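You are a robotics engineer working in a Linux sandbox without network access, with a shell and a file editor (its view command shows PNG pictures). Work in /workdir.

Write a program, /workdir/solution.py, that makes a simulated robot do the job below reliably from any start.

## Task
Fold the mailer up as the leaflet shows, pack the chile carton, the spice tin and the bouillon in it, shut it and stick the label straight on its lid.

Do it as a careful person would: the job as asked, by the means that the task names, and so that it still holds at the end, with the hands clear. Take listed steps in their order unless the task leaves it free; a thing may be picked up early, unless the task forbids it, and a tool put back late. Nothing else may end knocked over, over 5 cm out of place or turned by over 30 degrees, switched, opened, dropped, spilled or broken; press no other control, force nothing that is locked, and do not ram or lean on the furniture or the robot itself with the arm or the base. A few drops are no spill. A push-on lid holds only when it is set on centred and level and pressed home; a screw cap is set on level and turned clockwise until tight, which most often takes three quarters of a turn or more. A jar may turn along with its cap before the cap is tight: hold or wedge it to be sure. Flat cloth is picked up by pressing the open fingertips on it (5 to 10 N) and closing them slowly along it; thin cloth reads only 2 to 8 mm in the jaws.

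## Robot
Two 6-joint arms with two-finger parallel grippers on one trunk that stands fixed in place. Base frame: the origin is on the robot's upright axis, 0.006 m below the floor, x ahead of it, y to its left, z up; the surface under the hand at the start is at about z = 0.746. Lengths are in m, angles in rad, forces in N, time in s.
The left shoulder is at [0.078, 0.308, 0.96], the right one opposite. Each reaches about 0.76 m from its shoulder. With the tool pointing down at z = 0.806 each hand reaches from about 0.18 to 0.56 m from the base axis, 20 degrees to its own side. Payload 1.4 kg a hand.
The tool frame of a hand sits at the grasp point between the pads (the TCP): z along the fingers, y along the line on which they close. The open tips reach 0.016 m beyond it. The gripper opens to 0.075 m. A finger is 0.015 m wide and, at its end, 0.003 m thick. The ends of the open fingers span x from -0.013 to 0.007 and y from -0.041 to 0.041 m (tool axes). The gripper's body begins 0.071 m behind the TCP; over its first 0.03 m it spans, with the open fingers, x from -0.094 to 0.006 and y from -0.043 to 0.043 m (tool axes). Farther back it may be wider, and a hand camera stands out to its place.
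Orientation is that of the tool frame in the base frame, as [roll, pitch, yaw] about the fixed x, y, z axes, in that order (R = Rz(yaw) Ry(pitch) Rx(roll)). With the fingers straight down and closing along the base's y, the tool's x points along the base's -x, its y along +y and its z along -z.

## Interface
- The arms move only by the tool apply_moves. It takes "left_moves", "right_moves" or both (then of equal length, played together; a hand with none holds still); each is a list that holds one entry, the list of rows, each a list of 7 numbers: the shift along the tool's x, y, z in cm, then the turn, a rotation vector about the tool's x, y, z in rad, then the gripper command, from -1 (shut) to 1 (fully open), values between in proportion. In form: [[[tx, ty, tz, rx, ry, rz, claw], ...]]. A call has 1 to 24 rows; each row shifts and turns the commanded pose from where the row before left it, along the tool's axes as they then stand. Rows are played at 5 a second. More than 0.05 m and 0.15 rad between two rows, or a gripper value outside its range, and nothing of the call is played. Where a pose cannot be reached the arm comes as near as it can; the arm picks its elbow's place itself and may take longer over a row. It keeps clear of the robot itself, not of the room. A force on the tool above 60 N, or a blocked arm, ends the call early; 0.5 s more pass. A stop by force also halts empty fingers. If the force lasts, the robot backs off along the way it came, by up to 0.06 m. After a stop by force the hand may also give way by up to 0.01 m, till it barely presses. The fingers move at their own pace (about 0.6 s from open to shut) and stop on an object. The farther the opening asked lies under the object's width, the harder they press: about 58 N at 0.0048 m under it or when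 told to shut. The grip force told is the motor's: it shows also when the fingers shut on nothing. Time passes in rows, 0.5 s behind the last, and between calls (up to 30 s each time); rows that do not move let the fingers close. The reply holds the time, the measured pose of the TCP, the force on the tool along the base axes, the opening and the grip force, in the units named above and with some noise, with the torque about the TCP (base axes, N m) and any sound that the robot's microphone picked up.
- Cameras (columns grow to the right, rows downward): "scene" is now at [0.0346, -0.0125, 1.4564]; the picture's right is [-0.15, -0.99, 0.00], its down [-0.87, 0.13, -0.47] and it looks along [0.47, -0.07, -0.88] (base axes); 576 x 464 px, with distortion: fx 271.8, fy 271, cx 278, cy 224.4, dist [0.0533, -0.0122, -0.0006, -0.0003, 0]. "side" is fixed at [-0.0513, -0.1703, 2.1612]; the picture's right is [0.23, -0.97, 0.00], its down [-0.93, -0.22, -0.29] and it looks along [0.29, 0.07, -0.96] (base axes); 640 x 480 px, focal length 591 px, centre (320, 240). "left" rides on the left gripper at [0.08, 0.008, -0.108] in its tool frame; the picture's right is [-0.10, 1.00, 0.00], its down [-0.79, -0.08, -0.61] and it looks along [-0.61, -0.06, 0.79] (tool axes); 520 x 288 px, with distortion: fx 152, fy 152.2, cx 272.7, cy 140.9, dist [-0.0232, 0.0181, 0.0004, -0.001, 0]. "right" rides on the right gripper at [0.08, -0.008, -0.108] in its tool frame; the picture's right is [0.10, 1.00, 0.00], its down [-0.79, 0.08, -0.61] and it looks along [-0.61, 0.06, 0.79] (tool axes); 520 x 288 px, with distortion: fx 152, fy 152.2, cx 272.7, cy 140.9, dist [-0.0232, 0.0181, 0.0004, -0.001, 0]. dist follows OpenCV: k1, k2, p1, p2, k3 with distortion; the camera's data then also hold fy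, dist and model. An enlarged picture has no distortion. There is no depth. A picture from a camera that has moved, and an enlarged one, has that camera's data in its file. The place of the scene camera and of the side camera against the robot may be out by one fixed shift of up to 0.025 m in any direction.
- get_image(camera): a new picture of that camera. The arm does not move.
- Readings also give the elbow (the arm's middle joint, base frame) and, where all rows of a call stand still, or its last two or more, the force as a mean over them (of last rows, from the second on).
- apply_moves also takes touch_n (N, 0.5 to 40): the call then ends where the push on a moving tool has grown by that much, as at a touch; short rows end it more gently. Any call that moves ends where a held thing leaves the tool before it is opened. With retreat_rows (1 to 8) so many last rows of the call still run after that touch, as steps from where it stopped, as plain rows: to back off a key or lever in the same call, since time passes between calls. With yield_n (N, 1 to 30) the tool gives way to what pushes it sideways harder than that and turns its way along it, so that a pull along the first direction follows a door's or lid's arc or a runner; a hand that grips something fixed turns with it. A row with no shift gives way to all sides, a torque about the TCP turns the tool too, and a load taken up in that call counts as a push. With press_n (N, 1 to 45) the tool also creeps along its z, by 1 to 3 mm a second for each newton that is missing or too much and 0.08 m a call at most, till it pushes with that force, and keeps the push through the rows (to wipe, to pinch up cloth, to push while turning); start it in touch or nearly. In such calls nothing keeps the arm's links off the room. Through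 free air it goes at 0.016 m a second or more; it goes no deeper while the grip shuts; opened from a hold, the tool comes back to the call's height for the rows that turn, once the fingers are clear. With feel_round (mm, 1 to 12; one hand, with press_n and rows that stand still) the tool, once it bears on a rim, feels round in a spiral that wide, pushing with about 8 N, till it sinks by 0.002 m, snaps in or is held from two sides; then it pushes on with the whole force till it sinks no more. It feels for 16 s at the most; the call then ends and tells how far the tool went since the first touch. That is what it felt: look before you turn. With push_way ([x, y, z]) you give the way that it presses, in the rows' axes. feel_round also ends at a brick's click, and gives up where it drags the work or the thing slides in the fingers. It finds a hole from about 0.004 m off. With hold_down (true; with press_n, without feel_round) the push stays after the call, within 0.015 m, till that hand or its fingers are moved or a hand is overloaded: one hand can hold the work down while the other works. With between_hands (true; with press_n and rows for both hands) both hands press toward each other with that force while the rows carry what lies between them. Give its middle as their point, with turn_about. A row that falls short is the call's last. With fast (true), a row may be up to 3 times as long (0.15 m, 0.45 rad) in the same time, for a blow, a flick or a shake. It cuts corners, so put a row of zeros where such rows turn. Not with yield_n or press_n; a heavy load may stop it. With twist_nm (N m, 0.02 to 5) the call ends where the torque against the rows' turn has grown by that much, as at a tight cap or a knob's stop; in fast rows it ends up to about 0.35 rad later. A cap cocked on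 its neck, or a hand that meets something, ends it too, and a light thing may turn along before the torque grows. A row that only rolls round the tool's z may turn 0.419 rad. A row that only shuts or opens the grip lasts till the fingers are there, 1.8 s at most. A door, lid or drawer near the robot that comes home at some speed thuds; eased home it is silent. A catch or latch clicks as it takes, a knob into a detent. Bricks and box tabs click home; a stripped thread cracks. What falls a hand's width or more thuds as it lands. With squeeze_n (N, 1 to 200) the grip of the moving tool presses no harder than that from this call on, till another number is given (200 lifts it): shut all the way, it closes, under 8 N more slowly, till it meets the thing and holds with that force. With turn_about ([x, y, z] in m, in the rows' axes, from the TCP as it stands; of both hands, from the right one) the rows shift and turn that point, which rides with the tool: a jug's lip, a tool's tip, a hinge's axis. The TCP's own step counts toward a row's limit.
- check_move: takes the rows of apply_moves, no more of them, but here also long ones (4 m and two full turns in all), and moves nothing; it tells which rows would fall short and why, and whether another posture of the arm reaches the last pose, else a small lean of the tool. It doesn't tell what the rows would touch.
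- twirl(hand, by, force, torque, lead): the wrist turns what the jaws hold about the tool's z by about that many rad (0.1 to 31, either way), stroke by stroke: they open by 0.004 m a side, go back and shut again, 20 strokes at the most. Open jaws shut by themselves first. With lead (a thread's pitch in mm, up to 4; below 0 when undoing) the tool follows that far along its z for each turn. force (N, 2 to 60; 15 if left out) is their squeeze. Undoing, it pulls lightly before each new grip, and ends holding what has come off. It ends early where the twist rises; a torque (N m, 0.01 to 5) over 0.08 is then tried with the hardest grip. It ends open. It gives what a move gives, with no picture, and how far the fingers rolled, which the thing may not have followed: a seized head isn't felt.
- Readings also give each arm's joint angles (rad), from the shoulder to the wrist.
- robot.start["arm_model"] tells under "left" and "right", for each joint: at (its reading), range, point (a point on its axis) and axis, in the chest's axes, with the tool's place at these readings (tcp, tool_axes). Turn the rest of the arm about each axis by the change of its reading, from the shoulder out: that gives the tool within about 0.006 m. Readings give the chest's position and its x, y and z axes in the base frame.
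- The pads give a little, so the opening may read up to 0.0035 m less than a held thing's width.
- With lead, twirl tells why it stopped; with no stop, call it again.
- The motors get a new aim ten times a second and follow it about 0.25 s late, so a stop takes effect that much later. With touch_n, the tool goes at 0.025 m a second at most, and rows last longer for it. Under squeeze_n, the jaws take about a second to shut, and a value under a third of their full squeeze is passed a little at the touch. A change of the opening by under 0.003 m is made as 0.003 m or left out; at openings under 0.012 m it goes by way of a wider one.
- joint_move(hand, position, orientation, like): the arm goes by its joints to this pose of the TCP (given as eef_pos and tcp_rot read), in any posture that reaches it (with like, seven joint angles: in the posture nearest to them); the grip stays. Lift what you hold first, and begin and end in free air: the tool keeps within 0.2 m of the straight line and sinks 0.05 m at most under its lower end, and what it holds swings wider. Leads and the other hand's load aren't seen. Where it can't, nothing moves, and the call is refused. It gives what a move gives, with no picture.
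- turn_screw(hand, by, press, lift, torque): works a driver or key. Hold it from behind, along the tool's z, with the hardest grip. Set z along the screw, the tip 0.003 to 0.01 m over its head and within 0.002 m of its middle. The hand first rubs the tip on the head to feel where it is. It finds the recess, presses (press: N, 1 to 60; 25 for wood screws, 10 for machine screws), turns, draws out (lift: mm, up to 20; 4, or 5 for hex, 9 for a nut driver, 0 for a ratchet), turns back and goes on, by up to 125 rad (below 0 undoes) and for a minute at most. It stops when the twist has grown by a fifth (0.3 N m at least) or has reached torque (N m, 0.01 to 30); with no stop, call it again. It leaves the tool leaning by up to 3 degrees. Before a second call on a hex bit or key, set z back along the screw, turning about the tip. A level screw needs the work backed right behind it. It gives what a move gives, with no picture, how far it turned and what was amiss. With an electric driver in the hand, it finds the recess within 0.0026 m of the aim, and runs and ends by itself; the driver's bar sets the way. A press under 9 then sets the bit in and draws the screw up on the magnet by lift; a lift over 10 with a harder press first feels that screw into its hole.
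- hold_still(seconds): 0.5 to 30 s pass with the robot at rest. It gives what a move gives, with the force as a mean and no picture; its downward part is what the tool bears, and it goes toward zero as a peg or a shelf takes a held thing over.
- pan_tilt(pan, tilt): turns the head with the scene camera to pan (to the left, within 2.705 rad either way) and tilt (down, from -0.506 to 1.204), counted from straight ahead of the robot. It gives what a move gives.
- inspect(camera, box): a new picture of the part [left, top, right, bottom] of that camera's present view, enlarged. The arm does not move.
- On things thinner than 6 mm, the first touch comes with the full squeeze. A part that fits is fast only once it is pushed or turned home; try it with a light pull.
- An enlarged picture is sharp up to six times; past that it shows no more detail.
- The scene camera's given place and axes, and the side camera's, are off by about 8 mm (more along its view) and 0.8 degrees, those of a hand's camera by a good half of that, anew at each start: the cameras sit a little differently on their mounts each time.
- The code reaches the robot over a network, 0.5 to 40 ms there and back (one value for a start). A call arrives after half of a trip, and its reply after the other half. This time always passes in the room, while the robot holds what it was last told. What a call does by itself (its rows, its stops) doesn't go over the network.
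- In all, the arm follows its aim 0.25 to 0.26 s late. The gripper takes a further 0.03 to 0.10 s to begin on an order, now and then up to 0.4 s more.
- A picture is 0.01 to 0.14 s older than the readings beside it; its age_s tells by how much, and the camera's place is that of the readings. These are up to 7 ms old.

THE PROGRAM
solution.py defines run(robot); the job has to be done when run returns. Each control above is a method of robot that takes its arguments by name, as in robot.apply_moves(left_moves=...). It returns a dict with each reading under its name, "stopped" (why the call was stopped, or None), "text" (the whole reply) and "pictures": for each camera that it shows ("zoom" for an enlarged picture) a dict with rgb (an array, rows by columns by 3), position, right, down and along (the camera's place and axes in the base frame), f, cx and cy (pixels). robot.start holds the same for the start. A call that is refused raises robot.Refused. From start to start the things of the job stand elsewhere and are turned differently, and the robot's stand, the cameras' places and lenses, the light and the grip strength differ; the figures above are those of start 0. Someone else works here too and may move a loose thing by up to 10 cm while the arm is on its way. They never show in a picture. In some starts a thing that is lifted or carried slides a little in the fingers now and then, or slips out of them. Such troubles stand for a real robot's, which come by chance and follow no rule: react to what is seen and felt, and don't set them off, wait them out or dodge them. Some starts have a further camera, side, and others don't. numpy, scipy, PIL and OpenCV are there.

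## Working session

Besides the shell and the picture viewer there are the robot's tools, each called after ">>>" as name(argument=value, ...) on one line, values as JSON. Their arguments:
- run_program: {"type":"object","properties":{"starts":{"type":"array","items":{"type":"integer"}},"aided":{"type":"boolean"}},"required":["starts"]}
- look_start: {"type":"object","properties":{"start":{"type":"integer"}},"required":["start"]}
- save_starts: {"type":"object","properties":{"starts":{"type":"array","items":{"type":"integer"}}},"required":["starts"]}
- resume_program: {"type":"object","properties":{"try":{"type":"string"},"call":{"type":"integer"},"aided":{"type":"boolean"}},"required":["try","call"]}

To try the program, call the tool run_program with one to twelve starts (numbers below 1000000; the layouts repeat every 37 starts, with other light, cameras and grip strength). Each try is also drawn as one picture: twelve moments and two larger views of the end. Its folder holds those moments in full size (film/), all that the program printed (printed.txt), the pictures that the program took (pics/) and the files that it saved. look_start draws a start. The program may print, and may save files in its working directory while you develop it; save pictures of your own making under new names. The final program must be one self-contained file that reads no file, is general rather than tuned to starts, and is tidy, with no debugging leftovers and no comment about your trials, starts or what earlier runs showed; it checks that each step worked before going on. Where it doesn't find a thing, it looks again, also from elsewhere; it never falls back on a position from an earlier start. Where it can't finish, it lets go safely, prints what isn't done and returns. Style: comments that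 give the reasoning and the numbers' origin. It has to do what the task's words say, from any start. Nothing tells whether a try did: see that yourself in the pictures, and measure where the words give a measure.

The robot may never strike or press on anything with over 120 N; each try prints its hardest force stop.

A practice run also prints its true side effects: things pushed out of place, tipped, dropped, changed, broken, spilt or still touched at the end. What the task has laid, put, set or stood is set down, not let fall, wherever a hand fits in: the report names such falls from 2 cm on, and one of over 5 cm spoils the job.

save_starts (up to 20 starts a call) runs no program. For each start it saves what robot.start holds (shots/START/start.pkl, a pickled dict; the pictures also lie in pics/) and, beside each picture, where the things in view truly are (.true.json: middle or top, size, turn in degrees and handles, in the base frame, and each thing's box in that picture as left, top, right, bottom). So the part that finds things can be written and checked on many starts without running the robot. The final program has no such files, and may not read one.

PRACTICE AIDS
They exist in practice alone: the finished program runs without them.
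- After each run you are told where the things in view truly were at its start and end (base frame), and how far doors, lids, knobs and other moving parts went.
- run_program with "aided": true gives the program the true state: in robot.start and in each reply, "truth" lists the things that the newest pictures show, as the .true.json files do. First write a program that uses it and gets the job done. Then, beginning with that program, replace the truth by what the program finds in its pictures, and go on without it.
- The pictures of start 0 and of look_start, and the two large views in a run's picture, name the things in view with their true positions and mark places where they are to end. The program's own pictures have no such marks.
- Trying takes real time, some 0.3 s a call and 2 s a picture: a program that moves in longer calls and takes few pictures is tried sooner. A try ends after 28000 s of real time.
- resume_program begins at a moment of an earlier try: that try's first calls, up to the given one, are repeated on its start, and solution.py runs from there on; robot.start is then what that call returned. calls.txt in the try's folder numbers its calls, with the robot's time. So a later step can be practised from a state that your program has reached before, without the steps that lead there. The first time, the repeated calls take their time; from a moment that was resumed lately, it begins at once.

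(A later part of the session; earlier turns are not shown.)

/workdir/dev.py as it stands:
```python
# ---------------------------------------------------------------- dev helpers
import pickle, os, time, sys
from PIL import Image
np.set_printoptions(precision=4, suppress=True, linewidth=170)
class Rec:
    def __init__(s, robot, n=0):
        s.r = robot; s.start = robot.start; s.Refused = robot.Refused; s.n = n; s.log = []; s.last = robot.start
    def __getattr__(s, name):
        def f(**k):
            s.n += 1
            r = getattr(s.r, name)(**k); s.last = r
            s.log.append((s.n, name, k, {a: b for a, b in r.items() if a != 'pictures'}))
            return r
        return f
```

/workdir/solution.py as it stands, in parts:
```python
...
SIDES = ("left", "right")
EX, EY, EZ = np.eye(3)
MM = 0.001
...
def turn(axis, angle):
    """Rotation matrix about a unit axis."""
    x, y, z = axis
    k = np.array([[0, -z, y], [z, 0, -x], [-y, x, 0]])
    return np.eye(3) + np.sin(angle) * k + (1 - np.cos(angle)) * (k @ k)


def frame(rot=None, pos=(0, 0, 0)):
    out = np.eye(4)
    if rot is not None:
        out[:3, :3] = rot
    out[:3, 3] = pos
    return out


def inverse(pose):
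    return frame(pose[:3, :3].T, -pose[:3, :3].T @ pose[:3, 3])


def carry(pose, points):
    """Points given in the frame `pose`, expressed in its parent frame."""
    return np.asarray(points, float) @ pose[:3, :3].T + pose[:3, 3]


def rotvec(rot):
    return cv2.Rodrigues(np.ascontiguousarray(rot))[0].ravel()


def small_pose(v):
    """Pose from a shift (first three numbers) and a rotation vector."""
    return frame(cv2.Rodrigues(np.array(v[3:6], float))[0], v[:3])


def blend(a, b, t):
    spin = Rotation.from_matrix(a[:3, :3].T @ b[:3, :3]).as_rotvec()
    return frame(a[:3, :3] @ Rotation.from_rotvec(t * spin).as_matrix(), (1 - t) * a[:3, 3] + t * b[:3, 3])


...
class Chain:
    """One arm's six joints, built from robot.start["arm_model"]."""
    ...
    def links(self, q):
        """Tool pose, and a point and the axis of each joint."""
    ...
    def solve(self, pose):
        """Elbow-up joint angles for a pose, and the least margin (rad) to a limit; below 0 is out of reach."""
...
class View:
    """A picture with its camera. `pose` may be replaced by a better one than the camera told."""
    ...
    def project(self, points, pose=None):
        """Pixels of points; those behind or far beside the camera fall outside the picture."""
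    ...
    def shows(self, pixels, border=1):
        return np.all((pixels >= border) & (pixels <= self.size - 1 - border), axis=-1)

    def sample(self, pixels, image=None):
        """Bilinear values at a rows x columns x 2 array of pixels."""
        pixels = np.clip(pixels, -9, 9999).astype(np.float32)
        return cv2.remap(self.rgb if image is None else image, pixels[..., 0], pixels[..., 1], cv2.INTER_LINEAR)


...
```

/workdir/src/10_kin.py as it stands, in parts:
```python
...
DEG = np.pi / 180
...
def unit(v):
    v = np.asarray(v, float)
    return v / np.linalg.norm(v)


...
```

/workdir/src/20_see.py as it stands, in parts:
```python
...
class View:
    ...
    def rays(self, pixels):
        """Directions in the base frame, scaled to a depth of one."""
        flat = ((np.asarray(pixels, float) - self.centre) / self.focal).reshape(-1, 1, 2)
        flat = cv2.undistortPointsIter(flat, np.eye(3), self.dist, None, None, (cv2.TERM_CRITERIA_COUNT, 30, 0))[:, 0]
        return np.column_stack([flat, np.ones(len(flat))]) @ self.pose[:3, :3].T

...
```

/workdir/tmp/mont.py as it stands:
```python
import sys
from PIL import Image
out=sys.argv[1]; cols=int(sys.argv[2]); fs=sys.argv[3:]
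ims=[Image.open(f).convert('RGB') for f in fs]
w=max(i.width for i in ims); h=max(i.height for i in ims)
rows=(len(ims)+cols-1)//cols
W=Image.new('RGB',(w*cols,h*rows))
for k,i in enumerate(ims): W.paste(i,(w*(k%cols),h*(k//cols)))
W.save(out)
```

```bash
cd /workdir
cat > src/15_arm.py <<'E'
# Every hand pose below is that of the middle of the fingers' end, in the tool's axes.
TIP = frame(pos=(1 * MM, 0, 16 * MM))

# A moving joint trails its command by about this much (rad), which is its friction over its stiffness.
FRICTION_LAG = np.array([4, 21, 12, 11, 13, 11]) * MM

# Expected size of each error of an arm: a shift and a turn of each of its six links (a joint's zero is the
# turn about its axis), joint zeros, play, sag per N m of gravity, and the shift and turn of the camera's mount.
ERROR_SIZES = np.concatenate([np.tile([0.0015] * 3 + [0.008] * 3, 6), [0.015, 0.015, 0.02, 0.04, 0.04, 0.04],
                              [0.003] * 6, [1e-6, 0.0015, 0.0015, 0.008, 0.008, 1e-6], [0.004] * 3 + [0.008] * 3])
MOUNT_ERROR = slice(54, 60)


class Arm:
    """What is known of one arm: its errors, its last reading and the command it holds."""

    def __init__(self, side, start):
        self.side = side
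        self.sign = 1 if side == "right" else -1        # its side along the mailer's x
        self.chain = Chain(start["arm_model"][side], np.array(start["chest position"]))
        self.set_errors(np.zeros(len(ERROR_SIZES)))
        self.lag = FRICTION_LAG.copy()
        self.way = np.zeros(6)      # which way each joint was last driven, -1 to 1
        self.trim = np.zeros(6)     # what the readings asked to be added to the command
        self.claw = 1.0
        self.read(start)
        self.adopt()

    def read(self, reply):
        rot = Rotation.from_euler("xyz", reply[self.side + "_tcp_rot"]).as_matrix()
        self.told = frame(rot, reply[self.side + "_eef_pos"])
        self.q = self.chain.solve(self.told)[0]
        self.width = reply[self.side + "_grip_width"]
        self.force = np.array(reply.get(self.side + "_mean force", reply[self.side + "_force"]))

    def adopt(self):
        """Take the measured pose as the commanded one, as the robot does after a stop."""
        self.command, self.aim, self.goal = self.told, self.q, self.pose
        self.way, self.trim = np.zeros(6), np.zeros(6)

    def set_errors(self, errors):
        self.errors = errors
        self.bends = [frame(pos=point) @ small_pose(v) @ frame(pos=-point)
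                      for point, v in zip(self.chain.points, errors[:36].reshape(6, 6))]

    def weight_torques(self, q):
        """Gravity's torque at each joint, from rough link masses (kg); the calibration scales it."""
        tool, points, axes = self.chain.links(q)
        places = np.array([points[0], (points[1] + points[2]) / 2, (points[2] + points[3]) / 2, points[4],
                           carry(tool, self.chain.wrist), carry(tool, [-0.04, 0, -0.08])])
        masses = np.triu(np.tile([0, 1.4, 1.0, 0.45, 0.35, 0.7], (6, 1)))
        levers = masses @ places - masses.sum(1)[:, None] * points
        return 9.81 * (axes[:, 1] * levers[:, 0] - axes[:, 0] * levers[:, 1])

    def true_pose(self, q, way=0, torques=None):
        """Where the fingertips truly are at these joint readings."""
        zeros, play, sag = self.errors[36:54].reshape(3, 6)
        angles = q + zeros + play * way + sag * (self.weight_torques(q) if torques is None else torques)
        pose = np.eye(4)
        for bend, point, axis, angle in zip(self.bends, self.chain.points, self.chain.axes, angles - self.chain.zero):
            rot = turn(axis, angle)
            pose = pose @ bend @ frame(rot, point - rot @ point)
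        return pose @ self.chain.tool @ TIP

    @property
    def pose(self):
        return self.true_pose(self.q, self.way)

    def angles_for(self, pose, way=0):
        """The joint readings at which the fingertips are truly at this pose, and their margin to the limits."""
        nominal = pose @ inverse(TIP)
        for _ in range(3):
            q = self.chain.solve(nominal)[0]
            nominal = pose @ inverse(self.true_pose(q, way)) @ self.chain.pose(q)
        return self.chain.solve(nominal)

    def row_to(self, q):
        """The row that brings the joints to q: each is led by its friction lag the way it is going."""
        self.way = np.clip(self.way + (q - self.aim) / 0.002, -1, 1)
        self.aim = q
        limits = self.chain.limits
        pose = self.chain.pose(np.clip(q + self.lag * self.way + self.trim, limits[:, 0] + 0.02, limits[:, 1] - 0.02))
        step, self.command = inverse(self.command) @ pose, pose
        spin = Rotation.from_matrix(step[:3, :3]).as_rotvec()
        return [*map(float, 100 * step[:3, 3]), *map(float, spin), float(self.claw)]


class Hands:
    """Moves both arms along paths of true fingertip poses."""

    def __init__(self, robot):
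        self.robot = robot
        self.arms = {side: Arm(side, robot.start) for side in SIDES}
        self.left, self.right = self.arms["left"], self.arms["right"]
        self.clicks = 0

    def play(self, rows, **options):
        reply = self.robot.apply_moves(**{arm.side + "_moves": [r] for arm, r in rows.items()}, **options)
        self.clicks += "click" in reply["text"]
        for arm in self.arms.values():
            arm.read(reply)
        if reply["stopped"]:
            for arm in rows:
                arm.adopt()
        return reply["stopped"]

    def move(self, paths, pace=0.025, by_joints=False, rest=0, **options):
        """Take each arm through its poses (equally many for each), at up to `pace` m a row; tell why it stopped."""
        paths = {arm: np.reshape(path, (-1, 4, 4)) for arm, path in paths.items()}
        rows = {arm: [] for arm in paths}
        for poses in zip(*paths.values()):
            legs = [(arm, arm.goal, pose, arm.aim, arm.angles_for(pose, arm.way)[0]) for arm, pose in zip(paths, poses)]
            count = 1
            for _, a, b, qa, qb in legs:
                # A row may turn 0.15 rad; 0.09 leaves room for the friction leads changing sides.
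                spin = np.linalg.norm(rotvec(a[:3, :3].T @ b[:3, :3]))
                count = max(count, np.linalg.norm(b[:3, 3] - a[:3, 3]) / pace, spin / 0.09, np.abs(qb - qa).max() / 0.09)
            count = int(np.ceil(count))
            for arm, a, b, qa, qb in legs:
                for t in np.arange(1, count + 1) / count:
                    q = qa + t * (qb - qa) if by_joints else arm.angles_for(blend(a, b, t), arm.way)[0]
                    rows[arm].append(arm.row_to(q))
                arm.goal = b
        for arm in rows:
            rows[arm] += [[0.0] * 6 + [float(arm.claw)]] * rest
        return self.play_all(rows, **options)

    def play_all(self, rows, **options):
        """Play any number of rows, halving those that are too long for one."""
        steps, todo = [], list(zip(*rows.values()))
        while todo:
            step = todo.pop(0)
            if all(np.linalg.norm(row[:3]) < 4.9 and np.linalg.norm(row[3:6]) < 0.148 for row in step):
                steps.append(step)
            else:
                todo[:0] = zip(*map(halves, step))
        for first in range(0, len(steps), 24):
            stopped = self.play(dict(zip(rows, map(list, zip(*steps[first:first + 24])))), **options)
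            if stopped:
                return stopped
        return None

    def settle(self, *arms, within=0.8 * MM, tries=3):
        """In free air: correct the command by the readings until the fingertips are where they should be."""
        for _ in range(tries):
            off = [arm for arm in arms if np.linalg.norm(arm.pose[:3, 3] - arm.goal[:3, 3]) > within]
            if not off:
                return
            for arm in off:
                error = arm.aim - arm.q
                moves = np.abs(error) > 0.0012
                onward = moves & (error * arm.way > 0)
                arm.trim = np.clip(np.where(onward, arm.trim + error, np.where(moves, 0, arm.trim)), -0.03, 0.03)
                arm.way = np.where(moves & ~onward, np.sign(error), arm.way)
            self.play_all({arm: [arm.row_to(arm.aim), arm.row_to(arm.aim)] for arm in off})

    def grip(self, openings, rows=4, **options):
        """Open the fingers of each arm to a width (m)."""
        for arm, opening in openings.items():
            arm.claw = float(np.clip(opening / 0.0375 - 1, -1, 1))
        return self.play({arm: [[0.0] * 6 + [arm.claw]] * rows for arm in openings}, **options)


E
cat > src/25_blank.py <<'E'
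# ------------------------------------------------------------ the flat blank

# The mailer's frame: origin in the middle of its floor, x to the right, y toward the lid, z up. The card is 3 mm
# thick. This is the right half of its outline (mm), measured in enlarged pictures.
CARD = 3 * MM
OUTLINE = np.array([
    (10.5, -129.4), (100, -129.4), (100, -127.4), (138, -124.8), (162.5, -111.8), (162.5, -73), (159, -70.5),
    (166, -68), (166, -63.7), (234.7, -60.5), (234.7, 60.5), (166, 63.7), (166, 68), (159, 70.5), (162.5, 73),
    (162.5, 111.8), (138, 124.8), (100, 127.4), (92, 129.5), (92, 133.7), (104, 136), (115.7, 143.2), (131, 161.3),
    (146, 187), (146, 234.4), (92, 253), (92, 259), (87, 259), (87, 296), (85.4, 304), (80.7, 310.7), (74, 315.3),
    (66, 316.9), (0, 316.9)]) * MM


def outline_points():
    """Points every 4 mm on the long edges of the blank's upper face, with their outward normals."""
    points, normals = [], []
    for a, b in zip(OUTLINE, OUTLINE[1:]):
        length = np.linalg.norm(b - a)
        if length < 11 * MM:
            continue
        dx, dy = (b - a) / length
        for x, y in a + np.outer(np.arange(4 * MM, length - 3 * MM, 4 * MM), (dx, dy)):
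            if x > 0.23 and 0.018 < abs(y) < 0.052:     # the locking tabs stand out here
                continue
            points += [(x, y, CARD / 2), (-x, y, CARD / 2)]
            normals += [(dy, -dx, 0), (-dy, -dx, 0)]
    return np.array(points), np.array(normals)


EDGE_POINTS, EDGE_NORMALS = outline_points()


def card_edges(view, points, normals, reach):
    """Seek the step from teal card to pale table across each outline point, within `reach` pixels.

    Gives which were found, their pixels and the search directions."""
    pixels = view.project(points)
    along = view.project(points + np.cross(normals, EZ) * MM) - pixels
    across = along[:, ::-1] * (-1, 1) / (np.linalg.norm(along, axis=1, keepdims=True) + 1e-12)
    across *= np.sign(np.sum((view.project(points + normals * MM) - pixels) * across, axis=1, keepdims=True))
    steps = np.arange(-reach - 3, reach + 3.1, 0.5)
    line = pixels[:, None] + steps[None, :, None] * across[:, None]
    red, green, _ = np.moveaxis(view.sample(line), -1, 0)
    teal = (green - red) / (green + red + 8)
    first = np.argmax(teal[:, :-12] - teal[:, 12:] + teal[:, 4:-8] - teal[:, 8:-4], axis=1)
    rows, last = np.arange(len(first)), first + 12
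    # Green less red is linear in the light, so its half-way point is the edge however blurred the picture is.
    window = (green - red)[rows[:, None], first[:, None] + np.arange(13)]
    inside, outside = window[:, :2].mean(1, keepdims=True), window[:, -2:].mean(1, keepdims=True)
    share = np.clip((window - outside) / (inside - outside + 1e-6), 0, 1)
    offset = steps[first] + (share.sum(1) - 0.5) / 2
    found = (view.shows(line[rows, first]) & view.shows(line[rows, last]) & (teal[rows, first] > 0.15)
             & (np.abs(teal[rows, last]) < 0.08) & (red[rows, last] > 1.5 * red[rows, first]))
    return found, pixels + offset[:, None] * across, across


def locate_camera(view, mailer, reaches=(24, 14, 8, 4, 3)):
    """Move view.pose until the flat blank's outline lies on its picture.

    Gives the covariance of that pose (as for small_pose), or None if too little of the outline fits."""
    points, normals = carry(mailer, EDGE_POINTS), EDGE_NORMALS @ mailer[:3, :3].T
    guess, change = view.pose, np.zeros(6)
    pull = np.array([8] * 3 + [3] * 3)       # a weak pull toward the guess, for views of a single edge
    for reach in reaches:
        found, pixels, across = card_edges(view, points, normals, reach)
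        if found.sum() < 60:
            return None

        def misses(v):
            gaps = view.project(points[found], guess @ small_pose(v)) - pixels[found]
            return np.concatenate([np.sum(gaps * across[found], axis=1), pull * v])

        fit = least_squares(misses, change, loss="cauchy", f_scale=reach / 6, x_scale=0.01, max_nfev=25)
        change = fit.x
        view.pose = guess @ small_pose(change)
    if np.percentile(np.abs(fit.fun), 80) > 0.9:
        return None
    return np.linalg.inv(fit.jac.T @ fit.jac) * 0.6 ** 2      # neighbouring points err alike: count 0.6 px each


def fit_errors(shots, mailer, tips):
    """Find both arms' errors and the blank's pose from hand pictures of it.

    A shot is (arm, joint readings, ways, camera mount, the camera's pose against the blank, its covariance);
    tips gives for each arm a list of (point on the fingers, its ray in the camera)."""
    arms = list(tips)
    slack = np.diag([0.0004] * 3 + [0.0025] * 3) ** 2       # what the error model leaves out
    weights = [np.linalg.cholesky(np.linalg.inv(shot[5] + slack)).T for shot in shots]
    torques = [shot[0].weight_torques(shot[1]) for shot in shots]
    mounts = {shot[0]: shot[3] for shot in shots}

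    def placed(x):
        return mailer @ small_pose([*(0.02 * x[-4:-1]), 0, 0, 0.05 * x[-1]])

    def misses(x):
        out = [x]
        for arm, errors in zip(arms, x[:-4].reshape(len(arms), -1) * ERROR_SIZES):
            arm.set_errors(errors)
            for point, ray in tips[arm]:
                seen = carry(inverse(mounts[arm] @ small_pose(errors[MOUNT_ERROR])), point)
                out.append((seen - ray * seen[2])[:2] / 0.0003)
        blank = placed(x)
        for (arm, q, way, mount, camera, _), weight, torque in zip(shots, weights, torques):
            gap = inverse(blank @ camera) @ arm.true_pose(q, way, torque) @ mount @ small_pose(arm.errors[MOUNT_ERROR])
            out.append(weight @ np.concatenate([gap[:3, 3], rotvec(gap[:3, :3])]))
        return np.concatenate(out)

    fit = least_squares(misses, np.zeros(len(arms) * len(ERROR_SIZES) + 4), method="lm", ftol=1e-4)
    left_over = misses(fit.x)[-6 * len(shots):].reshape(-1, 6)
    return placed(fit.x), np.linalg.norm(left_over, axis=1)


E
cat >> dev.py <<'E'
SHORT={'front wall':'F','back wall':'B','lid':'lid','tuck flap':'tuck'}
for _s in SIDES:
    for _a,_b in (('front ear','fe'),('back ear','be'),('outer wall','o'),('wall top','t'),('inner wall','i'),('lid wing','w')): SHORT[_s+' '+_a]=_s[0].upper()+_b
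def read_pose(r,s): return frame(Rotation.from_euler('xyz',r[s+'_tcp_rot']).as_matrix(), r[s+'_eef_pos'])
def tru(r):
    if 'truth' not in r: return ''
    t={x['name']:x for x in r['truth']}; m=t.get('mailer')
    return (f"M{[round(c*1000) for c in m['centre']]}/{m['yaw']:.0f}/{m['tilt']} " if m else '')+' '.join(f"{b}{t['mailer '+a]['now']:.0f}" for a,b in SHORT.items() if 'mailer '+a in t)
def extra(r): return [l for l in r['text'].split('\n') if l.split(':')[0] not in r or 'sound' in l or 'heard' in l or 'stopped' in l]
E
cat > tmp/cal6.py <<'E'
from u import *
import sys; sys.path.insert(0,'/workdir')
from solution import *
st,data=pickle.load(open('runs/005_start6/cal.pkl','rb'))
tr={t['name']:t for t in st['truth']}; d=np.array(tr['mailer right inner wall']['handles'][0])-tr['mailer left inner wall']['handles'][0]
M=frame(turn(EZ,np.arctan2(d[1],d[0])),tr['mailer']['centre'])
arms={s:Arm(s,st) for s in SIDES}; shots=[]; tips={}
for s in SIDES:
    a=arms[s]; D=[d for d in data if d[0]==s]
    for _,T,r,p in D[:23]:
        v=View(p); b=v.rgb.reshape(-1,3); b=b[b.sum(1)>np.percentile(b.sum(1),90)]; v.rgb=v.rgb*(np.median(b[:,1])/np.median(b,0))
        a.read(r); C=locate_camera(v,M)
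        if C is None: print('fail'); continue
        shots.append((a,a.q,np.sign(a.chain.solve(T)[0]-a.q),inverse(a.told@TIP)@v.told,inverse(M)@v.pose,C))
    mx=np.median([d[3]['rgb'][...,1] for d in D[:23]],0); v.pose=v.told
    u=v.project(carry(a.told,[.007,0,.016])); print(u); c=np.round(u).astype(int); print(c-[6,8]); print(mx[c[1]-8:c[1]+8,c[0]-6:c[0]+7].astype(int))
    tips[a]=[]
t=time.time(); M2,lo=fit_errors(shots,M,tips); print(time.time()-t,M2-M,np.round(lo,1))
for s in SIDES:
    a=arms[s]; print(a.errors[54:]); D=[d for d in data if d[0]==s]
    for _,T,r,p in D[22:]:
        a.read(r); a.way=np.sign(a.chain.solve(T)[0]-a.q); print((inverse(M2)@a.pose)[:3,3]*1000)
    v=View(p); v.pose=v.told@small_pose(a.errors[54:]); print(v.project(carry(a.told,[.007,0,.016])))
pickle.dump((M2,{s:arms[s].errors for s in SIDES}),open('tmp/cal6.pkl','wb'))
E
./mk; python3 tmp/cal6.py
```

```text
[271.3856 120.6025]
[265 113]
[[104 105 106 104 104 104 104 103 104 104 104 103 101]
 [106 106 105 104 104 103 103 102 101 100 101 100 102]
 [105 106 106 106 103 103 102 101 100 100  99  98  98]
 [103 104 104 104 103 104 104 101 101 100 101 102 100]
 [101 104 105 104 104 104 105 103 103 104 102 103 105]
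 [104 105 106 106 106 104 104 104 105 105 104 103 105]
 [106 107 106 107 106 104 105 106 106 106 104 104 104]
 [106 107 107 106 106 102 101 102 106 106 105 105 105]
 [107 107 107 106  98  86  75  79  93 104 105 105 106]
 [106 107 106 102  75  51  44  48  70 101 105 105 105]
 [106 106 104  94  57  37  38  38  55  89 103 105 104]
 [105 107 103  77  45  36  38  38  47  78 100 105 106]
 [106 105 101  65  40  37  38  36  42  66  97 106 106]
 [107 106  92  56  38  37  38  37  38  56  88 103 105]
 [106 102  76  44  36  36  38  37  36  48  75  99 105]
 [106  99  66  41  37  37  37  37  38  42  66  95 104]]
[273.5092 120.9687]
[268 113]
[[81 82 84 84 83 82 82 81 83 81 82 82 81]
 [81 83 81 82 83 82 83 81 81 81 83 82 81]
 [82 83 82 82 82 79 80 81 81 81 84 83 81]
 [81 81 81 81 81 80 79 79 82 80 81 81 82]
 [80 81 82 81 82 83 80 78 80 82 80 82 82]
 [78 79 81 79 82 81 79 79 81 79 81 81 81]
 [79 80 80 79 83 81 80 79 80 82 82 82 82]
 [78 79 79 79 78 76 73 73 74 80 81 80 80]
 [79 78 78 79 77 65 50 46 50 64 78 80 80]
 [80 78 81 79 72 50 33 31 33 50 75 80 80]
 [79 80 80 77 68 43 30 29 30 41 64 80 84]
 [79 78 78 75 61 36 31 30 28 33 55 76 81]
 [78 79 78 71 49 32 31 29 27 28 45 70 80]
 [77 77 75 67 40 30 30 29 28 27 35 57 78]
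 [79 76 71 58 34 30 30 32 29 31 29 47 74]
 [78 80 73 47 29 28 30 32 32 31 28 39 65]]
3.0252699851989746 [[-0.0196 -0.0026  0.     -0.0026]
 [ 0.0026 -0.0196  0.     -0.0068]
 [ 0.      0.      0.      0.0021]
 [ 0.      0.      0.      0.    ]] [2.1 1.6 1.6 1.2 1.9 1.3 0.8 1.3 1.1 1.1 1.  1.2 0.7 1.2 1.2 1.9 0.8 0.6 1.2 0.6 0.9 1.6 1.8 1.5 1.2 0.8 1.5 2.1 1.3 1.5 1.4 1.3 1.4 0.9 1.4 1.2 1.5 1.5 1.  0.9 0.6 1.3
 2.1 1.9 0.8 1.1]
[ 0.0006  0.0002  0.0001 -0.0043 -0.0016 -0.0015]
[-53.0178  -1.8641  18.1539]
[-51.8202  -0.7177   8.249 ]
[-51.5138  -0.0945   2.2666]
[-51.1715   0.353    1.8616]
[-51.2978   0.2996   2.3509]
[-52.1657  -0.7085   2.2199]
[270.7425 120.1308]
[-0.0016  0.001   0.0041 -0.003   0.0012  0.0006]
[58.7659 15.8614 16.6177]
[55.9011 18.3941  8.5846]
[55.8041 18.7291  2.3621]
[55.0321 19.1714  0.7272]
[55.7792 18.4489  0.4603]
[61.6925 13.0803  2.8271]
[275.112  119.0429]
```

```bash
cd /workdir; python3 - <<'E'
s=open('src/15_arm.py').read()
s=s.replace('''class Hands:''','''def halves(row):
    """Two rows that together make this one."""
    shift, spin = np.array(row[:3]) / 2, np.array(row[3:6]) / 2
    later = Rotation.from_rotvec(-spin).apply(shift)
    return [[*map(float, part), *map(float, spin), row[6]] for part in (shift, later)]


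def pointing(along, edge):
    """Tool axes with the fingers pointing along one direction and their straight edge (camera side) toward another."""
    z = unit(along)
    x = unit(edge - z * (z @ edge))
    return np.column_stack([x, np.cross(z, x), z])


class Hands:''')
open('src/15_arm.py','w').write(s)
s=open('tmp/cal6.py').read()
s=s.replace("tips[a]=[]","v.pose=np.eye(4); tips[a]=[(np.array([.0055,0,-.0005]),v.rays([(271.3,121.0) if s=='left' else (275.0,120.7)])[0])]").replace("print(u); c=np.round(u).astype(int); print(c-[6,8]); print(mx[c[1]-8:c[1]+8,c[0]-6:c[0]+7].astype(int))","").replace(",M2-M,np.round(lo,1)","")
open('tmp/cal6.py','w').write(s)
E
cat >> dev.py <<'E'
class X:
    """experiment helper: all in mailer frame, mm"""
    def __init__(s, robot, cal='/workdir/tmp/cal6.pkl'):
        s.r=Rec(robot); s.h=Hands(s.r); s.M,e=pickle.load(open(cal,'rb')); s.L=s.h.left; s.R=s.h.right; s.k=0
        for a in (s.L,s.R): a.set_errors(e[a.side]); a.adopt()
        s.cams={c:View(p) for c,p in robot.start['pictures'].items()}
        for v in s.cams.values(): v.rgb=None
    def P(s,p,along,edge,tool=(0,0,0)):
        return s.M@frame(pointing(along,edge),np.array(p)*MM)@frame(pos=-np.array(tool)*MM)
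    def go(s,paths,tag='',settle=False,tool=(0,0,0),**k):
        for a,p in paths.items():
            for T in np.reshape(p,(-1,4,4)):
                q,m=a.angles_for(T)
                if m<0.03: print('  LIMIT',tag,a.side,q,m)
        st=s.h.move(paths,**k)
        if settle: s.h.settle(*paths)
        if tag or st: s.show(tag,paths,tool)
    def show(s,tag,arms,tool=(0,0,0)):
        f=lambda T:np.round(carry(inverse(s.M)@T,np.array(tool)*MM)*1000,1)
        print(s.r.n,tag,*[f"{a.side[0]}{np.round(f(a.goal)).astype(int)} e{f(a.pose)-f(a.goal)} F{np.round(a.force@s.M[:3,:3]).astype(int)}" for a in arms],tru(s.r.last),*extra(s.r.last))
    def snap(s,cam='side',at=(0,20,30),w=260):
        if cam in SIDES: p=s.r.get_image(camera=cam)['pictures'][cam]
        else:
            v=s.cams[cam]; P=carry(s.M,np.array(at)*MM); c=v.project(P); h=w*MM*v.focal[0]/np.linalg.norm(P-v.pose[:3,3])
            p=s.r.inspect(camera=cam,box=[int(b) for b in np.clip((c[0]-h,c[1]-h*.75,c[0]+h,c[1]+h*.75),0,[*v.size,*v.size])])['pictures']['zoom']
        im=p['rgb'].copy(); cv2.putText(im,str(s.r.n),(5,25),0,.8,(255,255,0),2); s.k+=1; Image.fromarray(im).save(f's{s.k:02d}.png')
    def save(s,name):
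        r=s.r; s.n=r.n; s.r=s.h.robot=None; pickle.dump({**s.__dict__,'h':None,'L':s.L.__dict__|{'chain':s.L.chain.__dict__},'R':s.R.__dict__|{'chain':s.R.chain.__dict__},'cams':{c:v.__dict__ for c,v in s.cams.items()}},open(name+'.pkl','wb')); s.r=s.h.robot=r; print('CHECKPOINT',name,r.n)
    @staticmethod
    def load(robot,path):
        def mk(c,d): o=c.__new__(c); o.__dict__.update(d); return o
        s=mk(X,pickle.load(open('/workdir/runs/'+path+'.pkl','rb'))); s.L,s.R=mk(Arm,s.L),mk(Arm,s.R); s.k=0
        for a in (s.L,s.R): a.chain=mk(Chain,a.chain)
        s.cams={c:mk(View,d) for c,d in s.cams.items()}; s.r=Rec(robot,s.n)
        s.h=mk(Hands,dict(robot=s.r,arms={'left':s.L,'right':s.R},left=s.L,right=s.R,clicks=0)); return s
def done(): print(' '*3000)
E
cat > exp/e1.py <<'E'
def run(robot):
    x=X(robot); L,R,P=x.L,x.R,x.P
    L.claw=-1; R.claw=20/37.5-1
    hl=lambda p:P(p,(.2,0,-1),(-1,-.6,0))
    t=(0,11,0)
    f=lambda p,tilt=45:P(p,(-np.sin(tilt*DEG),0,-np.cos(tilt*DEG)),(0,-1,0),(0,-11,0))
    t=(0,-11,0)
    x.go({L:hl((-30,0,60)),R:f((255,0,60))},'above',by_joints=True,rest=2)
    x.go({L:hl((-30,0,12)),R:f((250,0,12))},'low',rest=2); x.h.settle(L,R); x.show('settled',[L,R])
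    x.go({L:hl((-30,0,-14))},'hold',pace=.008)
    for tilt in (45,60,20,0):
        print('TILT',tilt)
        x.go({R:f((248,0,10),tilt)},'low',settle=True,tool=t)
        x.go({R:f((246,0,-4),tilt)},'table',pace=.005,tool=t)
        for xx in (238,230,222,212): x.go({R:f((xx,0,-4),tilt)},'slide',pace=.004,tool=t)
        if tilt==45: x.snap('right')
        for zz in (3,10,20,30): x.go({R:f((212,0,zz),tilt)},'lift',pace=.004,tool=t)
        x.snap('right')
        x.go({R:f((260,0,30),tilt)},'away',tool=t,rest=3)
    done()
E
./mk exp/e1.py; python3 tmp/cal6.py | tail -9
```

```text
[270.887  120.5941]
[-0.0015 -0.      0.0054 -0.0029  0.0005  0.0014]
[58.665  15.892  18.2404]
[55.8153 18.4104 10.2076]
[55.7187 18.7463  3.9846]
[54.9506 19.1858  2.3497]
[55.6947 18.4653  2.0863]
[61.5723 13.1318  4.4506]
[275.0558 119.9975]
```

>>> run_program(starts=[6], aided=true)

```text
start 6: the program ran to its end; ended at 71 s after 66 calls; force stops 0; side effects: kit box is still touched; picture: runs/006_start6/film.png
truly, at the start (base frame, m): mailer middle [0.342, -0.028, 0.736], turned -97.0 degrees; chile carton middle [0.58, 0.225, 0.744], turned 132.0 degrees; mailer inside top [0.346, -0.029, 0.738], turned -97.0 degrees; spice tin middle [0.355, 0.407, 0.743], turned 123.0 degrees; bouillon middle [0.559, -0.257, 0.743], turned -155.0 degrees; label middle [0.518, -0.376, 0.81], turned -121.0 degrees; label feeder middle [0.547, -0.393, 0.772], turned -121.0 degrees; mailer right inner wall middle [0.317, -0.231, 0.736], turned to 0.0 degrees (shut 90.0, open 0.0); mailer right wall top middle [0.321, -0.197, 0.736], turned to 0.0 degrees (shut 90.0, open 0.0); mailer left inner wall middle [0.368, 0.174, 0.736], turned to 0.0 degrees (shut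 90.0, open 0.0); mailer right outer wall middle [0.325, -0.162, 0.736], turned to 0.0 degrees (shut 90.0, open 0.0); mailer right back ear middle [0.422, -0.169, 0.736], turned to 0.0 degrees (shut 90.0, open 0.0); mailer left wall top middle [0.363, 0.14, 0.736], turned to 0.0 degrees (shut 90.0, open 0.0); mailer right front ear middle [0.23, -0.145, 0.736], turned to -0.0 degrees (shut 90.0, open 0.0)
truly, at the end (base frame, m): mailer middle [0.345, -0.021, 0.736], turned -97.0 degrees; chile carton middle [0.58, 0.225, 0.744], turned 132.0 degrees; mailer inside top [0.349, -0.021, 0.738], turned -97.0 degrees; spice tin middle [0.355, 0.407, 0.743], turned 123.0 degrees; bouillon middle [0.559, -0.257, 0.743], turned -155.0 degrees; label middle [0.518, -0.376, 0.81], turned -121.0 degrees; mailer right inner wall middle [0.319, -0.223, 0.736], turned to 0.0 degrees (shut 90.0, open 0.0); mailer right wall top middle [0.323, -0.189, 0.736], turned to -0.0 degrees (shut 90.0, open 0.0); mailer back wall middle [0.442, -0.033, 0.736], turned to 0.0 degrees (shut 90.0, open 0.0); mailer front wall middle [0.248, -0.008, 0.736], turned to 0.0 degrees (shut 90.0, open 0.0); mailer left outer wall middle [0.361, 0.113, 0.736], turned to 0.0 degrees (shut 90.0, open 0.0); mailer right outer wall middle [0.328, -0.154, 0.736], turned to 0.0 degrees (shut 90.0, open 0.0); mailer left back ear middle [0.457, 0.096, 0.736], turned to 0.0 degrees (shut 90.0, open 0.0); mailer left front ear middle [0.265, 0.12, 0.736], turned to 0.0 degrees (shut 90.0, open 0.0); mailer left wall top middle [0.366, 0.148, 0.736], turned to -0.0 degrees (shut 90.0, open 0.0); mailer right front ear middle [0.232, -0.137, 0.736], turned to 0.0 degrees (shut 90.0, open 0.0)
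truly, parts that move: mailer right inner wall turns from 90 (shut) to 0 (open) degrees: 0 at the start, 0 to 4.7 on the way, 0 at the end; mailer right wall top turns from 90 (shut) to 0 (open) degrees: 0 at the start, 0 to 5.4 on the way, -0 at the end; mailer left inner wall turns from 90 (shut) to 0 (open) degrees: 0 at the start, 0 to 0 on the way, 0 at the end; mailer right outer wall turns from 90 (shut) to 0 (open) degrees: 0 at the start, 0 to 11.3 on the way, 0 at the end; mailer right back ear turns from 90 (shut) to 0 (open) degrees: 0 at the start, 0 to 0 on the way, 0 at the end; mailer left wall top turns from 90 (shut) to 0 (open) degrees: 0 at the start, 0 to 0 on the way, -0 at the end; mailer right front ear turns from 90 (shut) to 0 (open) degrees: -0 at the start, -0 to -0 on the way, 0 at the end; mailer front wall turns from 90 (shut) to 0 (open) degrees: 0 at the start, 0 to 0 on the way, 0 at the end
```

```bash
cd /workdir; cat > last <<'E'
#!/bin/bash
# print the newest run's output and montage its snaps into tmp/a.png
d=$(ls -d runs/* | tail -1); echo $d; grep -v '^ *$' $d/printed.txt | sed 's/  */ /g' | cut -c1-${W:-230}; rm -f tmp/a.png
ls $d/s[0-9]*.png >/dev/null 2>&1 && python3 tmp/mont.py tmp/a.png ${1:-3} $d/s[0-9]*.png; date
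E
chmod +x last; ./last
```

```text
runs/006_start6
1 above l[-30 0 60] e[ 0.5 -1.9 -2.2] F[0 0 1] r[247 0 68] e[ 0.5 -2.8 -2.1] F[1 0 1] M[342, -28, 736]/-97/0 F0 B-0 Lfe-0 Lbe0 Lo0 Lt0 Rfe-0 Ro0 Rt0 Ri0
2 low l[-30 0 12] e[ 0.5 -2.5 -2.5] F[0 0 1] r[242 0 20] e[-0.6 -2.9 -1.9] F[1 0 1] M[342, -28, 736]/-97/0 F0 B-0 Lfe-0 Lbe0 Lo0 Lt0 Rfe-0 Ro0 Rt0 Ri0
5 settled l[-30 0 12] e[ 1.1 -1.9 -1.7] F[ 2 2 -2] r[242 0 20] e[-0.6 -1.9 -1.4] F[ 0 -1 1] M[342, -28, 736]/-97/0 F0 B-0 Lfe-0 Lbe0 Lo0 Lt0 Rfe-0 Ro0 Rt0 Ri0
6 hold l[-30 0 -14] e[-0.1 0.1 16.7] F[-1 -1 9] M[342, -28, 736]/-97/0 F0 B-0 Lfe0 Lbe0 Lo0 Lt-0 Rfe-0 Ro-0 Rt0 Ri0
TILT 45
10 low r[248 0 10] e[-1.1 -2.9 0. ] F[ 1 1 -1] M[342, -28, 736]/-97/0 F0 B-0 Lfe0 Lbe0 Lo0 Lt-0 Rfe-0 Ro-0 Rt0 Ri0
11 table r[246 0 -4] e[ 0.4 -3.1 4.9] F[ 5 -1 7] M[342, -28, 736]/-97/0 F0 B-0 Lfe0 Lbe0 Lo0 Lt-0 Rfe-0 Ro-0 Rt0 Ri0
12 slide r[238 0 -4] e[ 5.3 -1.6 5. ] F[5 2 3] M[342, -28, 736]/-97/0 F0 B-0 Lfe0 Lbe0 Lo0 Lt-0 Rfe-0 Ro-0 Rt0 Ri0
13 slide r[230 0 -4] e[6.3 1.8 4.6] F[6 1 3] M[342, -28, 736]/-97/0 F0 B-0 Lfe0 Lbe0 Lo0 Lt-0 Rbe0 Ro-0 Rt0 Ri0
14 slide r[222 0 -4] e[12.3 4.4 4.8] F[9 2 6] M[342, -28, 736]/-97/0 F0 B0 Lfe0 Lbe0 Lo0 Lt-0 Rbe0 Ro-0 Rt-0 Ri-0
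15 slide r[212 0 -4] e[16.4 5.3 4.8] F[11 0 6] M[344, -23, 736]/-97/0 F0 B0 Lfe0 Lbe0 Lo0 Lt0 Rbe0 Ro0 Rt-0 Ri0
17 lift r[212 0 3] e[14. 4.7 -1.5] F[8 2 2] M[344, -21, 736]/-97/0 F0 B0 Lfe0 Lbe0 Lo0 Lt0 Rbe0 Ro-0 Rt-0 Ri0
18 lift r[212 0 10] e[14. 4.6 -8. ] F[ 8 2 -2] M[344, -21, 736]/-97/0 F0 B0 Lfe0 Lbe0 Lo0 Lt0 Rbe0 Ro0 Rt-0 Ri0
19 lift r[212 0 20] e[ 2.4 -1.3 -1.6] F[ 0 1 -2] M[344, -21, 736]/-97/0 F0 B0 Lfe0 Lbe0 Lo0 Rfe0 Rbe0 Ro0 Rt1 Ri1
20 lift r[212 0 30] e[-0.2 -1.7 0.9] F[ 0 2 -2] M[344, -21, 736]/-97/0 F0 B0 Lfe0 Lbe0 Lo0 Rfe0 Rbe0 Ro0 Rt1 Ri1
22 away r[260 0 30] e[-0.5 -1.9 -0.7] F[-1 -1 1] M[344, -21, 736]/-97/0 F0 B0 Lfe0 Lbe0 Lo0 Lt0 Rfe0 Ro0 Rt1 Ri1
TILT 60
26 low r[248 0 10] e[ 0.8 0.5 -0.6] F[ 1 1 -2] M[344, -21, 736]/-97/0 F0 B0 Lfe0 Lbe0 Lo0 Lt0 Rfe0 Ro0 Rt1 Ri1
27 table r[246 0 -4] e[1.9 0.1 4.8] F[ 3 -2 7] M[344, -21, 736]/-97/0 F0 B0 Lfe0 Lbe0 Lo0 Lt0 Rfe0 Ro0 Rt1 Ri1
28 slide r[238 0 -4] e[ 4.2 -0.2 5.1] F[6 1 2] M[344, -21, 736]/-97/0 F0 B0 Lfe0 Lbe0 Lo0 Lt0 Rfe0 Ro0 Rt1 Ri1
29 slide r[230 0 -4] e[5. 0.8 5. ] F[4 1 2] M[344, -21, 736]/-97/0 F0 B0 Lfe0 Lbe0 Lo0 Lt0 Rbe0 Ro0 Rt1 Ri1
30 slide r[222 0 -4] e[2.9 0.8 4.7] F[5 0 1] M[344, -21, 736]/-97/0 F0 B0 Lfe0 Lbe0 Lo0 Lt0 Rbe0 Ro1 Rt1 Ri1
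31 slide r[212 0 -4] e[3. 0.9 4.9] F[5 1 1] M[344, -21, 736]/-97/0 F0 B0 Lfe0 Lbe0 Lo0 Rfe0 Rbe0 Ro3 Rt1 Ri1
32 lift r[212 0 3] e[ 0.3 -0.5 0. ] F[ 2 2 -2] M[344, -21, 736]/-97/0 F0 B0 Lfe0 Lbe0 Lo0 Rfe0 Rbe0 Ro4 Rt2 Ri1
33 lift r[212 0 10] e[-0.4 -1.1 -0.7] F[ 1 1 -3] M[344, -21, 736]/-97/0 F0 B0 Lfe0 Lbe0 Lo0 Rfe0 Rbe0 Ro6 Rt3 Ri2
34 lift r[212 0 20] e[-0.7 -1.4 -1.3] F[ 1 0 -2] M[344, -21, 736]/-97/0 F0 B0 Lfe0 Lbe0 Lo0 Rfe0 Rbe0 Ro9 Rt4 Ri4
35 lift r[212 0 30] e[-0.9 -1.5 -1.4] F[ 1 1 -3] M[344, -21, 736]/-97/0 F0 B0 Lfe0 Lbe0 Lo0 Lt0 Rfe0 Ro11 Rt5 Ri5
37 away r[260 0 30] e[ 0.3 -0.5 0.3] F[-2 -1 1] M[344, -21, 736]/-97/0 F0 B0 Lfe0 Lbe0 Lo0 Lt0 Li0 Ro0 Rt0 Ri0
TILT 20
40 low r[248 0 10] e[-0.2 0.3 -0.2] F[-1 -2 1] M[344, -21, 736]/-97/0 F0 B0 Lfe0 Lbe0 Lo0 Lt-0 Rfe0 Ro0 Rt0 Ri0
41 table r[246 0 -4] e[ 1.4 -2.8 4.2] F[ 3 -1 8] M[344, -21, 736]/-97/0 F0 B-0 Lfe0 Lbe0 Lo0 Lt-0 Rfe0 Ro0 Rt0 Ri0
42 slide r[238 0 -4] e[ 8.2 -2.9 4.2] F[ 6 1 10] M[344, -21, 736]/-97/0 F0 B-0 Lfe0 Lbe0 Lo0 Lt-0 Rfe0 Ro0 Rt0 Ri0
43 slide r[230 0 -4] e[15.5 -3. 4.3] F[7 1 6] M[344, -21, 736]/-97/0 F0 B-0 Lfe0 Lbe0 Lo0 Lt-0 Rfe0 Ro0 Rt0 Ri0
44 slide r[222 0 -4] e[22.9 -3.3 4.2] F[9 1 7] M[344, -21, 736]/-97/0 F0 B-0 Lfe0 Lbe0 Lo0 Lt-0 Rfe0 Ro0 Rt0 Ri0
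45 slide r[212 0 -4] e[13.8 1.5 4.1] F[6 0 5] M[345, -21, 736]/-97/0 F0 B0 Lfe0 Lbe0 Lo0 Rfe0 Rbe0 Ro-0 Rt0 Ri0
46 lift r[212 0 3] e[13.8 2. -1.5] F[4 0 0] M[345, -21, 736]/-97/0 F0 B0 Lfe0 Lbe0 Lo0 Rfe0 Rbe0 Ro0 Rt0 Ri0
47 lift r[212 0 10] e[13.5 1.8 -2.9] F[ 3 0 -2] M[345, -21, 736]/-97/0 F0 B0 Lfe0 Lbe0 Lo0 Rfe0 Rbe0 Ro2 Rt1 Ri1
48 lift r[212 0 20] e[12.8 1.8 -2.5] F[ 2 0 -1] M[345, -21, 736]/-97/0 F0 B0 Lfe0 Lbe0 Lo0 Rfe0 Rbe0 Ro5 Rt3 Ri2
49 lift r[212 0 30] e[11.2 1.9 -3.2] F[3 0 0] M[345, -21, 736]/-97/0 F0 B0 Lfe0 Lbe0 Lo0 Rfe0 Rbe0 Ro7 Rt4 Ri4
51 away r[260 0 30] e[ 4.3 0.5 -0.6] F[ 0 -2 1] M[345, -21, 736]/-97/0 F0 B0 Lfe0 Lbe0 Lo0 Lt-0 Rfe0 Ro0 Rt0 Ri1
TILT 0
55 low r[248 0 10] e[-1.7 -3. -1.1] F[ 1 -2 1] M[345, -21, 736]/-97/0 F0 B0 Lfe0 Lbe0 Lo0 Lt-0 Rfe0 Ro0 Rt0 Ri1
56 table r[246 0 -4] e[ 0.5 -3.6 6.2] F[ 1 1 10] M[345, -21, 736]/-97/0 F0 B0 Lfe0 Lbe0 Lo0 Lt-0 Rfe0 Ro0 Rt-0 Ri0
57 slide r[238 0 -4] e[ 7.1 -3. 7. ] F[ 5 -2 10] M[345, -21, 736]/-97/0 F0 B0 Lfe0 Lbe0 Lo0 Lt-0 Rfe0 Ro0 Rt-0 Ri0
58 slide r[230 0 -4] e[14.6 -3.4 7.4] F[ 6 -2 8] M[345, -21, 736]/-97/0 F0 B0 Lfe0 Lbe0 Lo0 Lt-0 Rfe0 Ro0 Rt-0 Ri0
59 slide r[222 0 -4] e[21.8 -3.4 8.1] F[ 7 -1 9] M[345, -21, 736]/-97/0 F0 B0 Lfe0 Lbe0 Lo0 Lt-0 Rfe0 Ro0 Rt-0 Ri0
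60 slide r[212 0 -4] e[27. -3.8 8.9] F[7 0 8] M[345, -21, 736]/-97/0 F0 B0 Lfe0 Lbe0 Lo0 Lt-0 Rfe0 Ro0 Rt-0 Ri0
61 lift r[212 0 3] e[ 1.9 -5.2 1.2] F[ 1 1 -2] M[345, -21, 736]/-97/0 F0 B0 Lfe0 Lbe0 Lo0 Rfe0 Rbe0 Ro0 Rt-0 Ri0
62 lift r[212 0 10] e[-0.2 -2.2 -0.3] F[ 0 0 -1] M[345, -21, 736]/-97/0 F0 B0 Lfe0 Lbe0 Lo0 Rfe0 Rbe0 Ro0 Rt-0 Ri0
63 lift r[212 0 20] e[-0.4 -2. -0.3] F[ 0 0 -1] M[345, -21, 736]/-97/0 F0 B0 Lfe0 Lbe0 Lo0 Rfe0 Rbe0 Ro0 Rt-0 Ri0
64 lift r[212 0 30] e[-0.5 -1.4 0. ] F[ 0 0 -2] M[345, -21, 736]/-97/0 F0 B0 Lfe0 Lbe0 Lo0 Rfe0 Rbe0 Ro0 Rt-0 Ri0
66 away r[260 0 30] e[ 1.1 -0.4 -0.7] F[ 0 2 -1] M[345, -21, 736]/-97/0 F0 B0 Lfe0 Lbe0 Lo0 Lt-0 Rfe0 Ro0 Rt-0 Ri0
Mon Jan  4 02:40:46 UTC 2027
```

```bash
cd /workdir
cat > exp/e2.py <<'E'
def run(robot):
    x=X(robot); L,R,P=x.L,x.R,x.P
    L.claw=-1; R.claw=-1
    hl=lambda p:P(p,(.4,.1,-1),(-1,-.6,0))
    hr=lambda p:P(p,(-.4,.1,-1),(1,-.6,0))
    x.go({L:hl((-70,0,60)),R:hr((70,0,60))},by_joints=True,rest=2)
    x.go({L:hl((-70,0,12)),R:hr((70,0,12))},rest=2)
    for i in range(6):
        print([(np.round((a.aim-a.q)*1000),a.way,np.round(a.trim*1000)) for a in (L,)]); x.h.settle(L,tries=1,within=0)
    x.go({L:hl((-70,0,-8)),R:hr((70,0,-8))},'press',pace=.008)
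    x.M=frame(turn(EZ,-np.pi/2),[.40,0,x.M[2,3]])
    x.go({L:hl((-70,0,-8)),R:hr((70,0,-8))},'drag',pace=.008)
    x.go({L:hl((-70,0,-1)),R:hr((70,0,-1))},'ease',pace=.008)
    x.go({L:hl((-70,0,20)),R:hr((70,0,30))},'up',pace=.008)
    x.h.move({L:L.goal},rest=3)
    v=View(x.r.get_image(camera='left')['pictures']['left']); b=v.rgb.reshape(-1,3); b=b[b.sum(1)>np.percentile(b.sum(1),90)]; v.rgb=v.rgb*(np.median(b[:,1])/np.median(b,0))
    C=L.pose@inverse(L.told@TIP)@v.told@small_pose(L.errors[54:]); v.pose=C; print(locate_camera(v,x.M) is None); M=C@inverse(v.pose)@x.M
    x.M=frame(turn(EZ,np.arctan2(M[1,0],M[0,0])),[*M[:2,3],x.M[2,3]]); print(x.M[:3,3],np.arctan2(M[1,0],M[0,0])/DEG)
    x.save('placed')
    f=lambda p,tilt=20:P(p,(-.25,np.sin(tilt*DEG),-np.cos(tilt*DEG)),(1,0,0))
    x.go({L:hl((-60,35,20)),R:f((60,-137,30))},by_joints=True)
    x.go({L:hl((-60,35,-14))},pace=.008)
    x.go({R:f((60,-137,8))},'low',settle=True)
    x.go({R:f((60,-137,-4))},'table',pace=.004)
    z=(inverse(x.M)@R.pose)[2,3]*1000
    x.go({R:f((60,-123,z-1.5))},'push',pace=.003)
    arc=lambda a,r=58:(60,-66.5-r*np.cos(a*DEG),r*np.sin(a*DEG))
    x.go({R:[f(arc(a)) for a in (10,20,30)]},'a30',pace=.004)
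    x.go({R:f(arc(45))},'a45',pace=.004)
    for y,z in ((-95,40),(-68,40),(-45,40),(-10,35),(-10,15),(-10,0)):
        x.go({R:[f((60,y,max(z,35))),f((60,y,z))]},'fold',pace=.008)
        x.go({R:[f((60,y,40)),f((60,-145,40))]},'free',pace=.015)
        print('   later',tru(x.r.hold_still(seconds=5)))
        x.go({R:[f((60,-145,10)),f((60,-115,10)),f((60,-115,25))]})
    print('   later',tru(x.r.hold_still(seconds=20)))
    x.snap('side'); x.snap('scene')
    x.save('front')
    done()
E
./mk exp/e2.py
```

```text
(no output)
```

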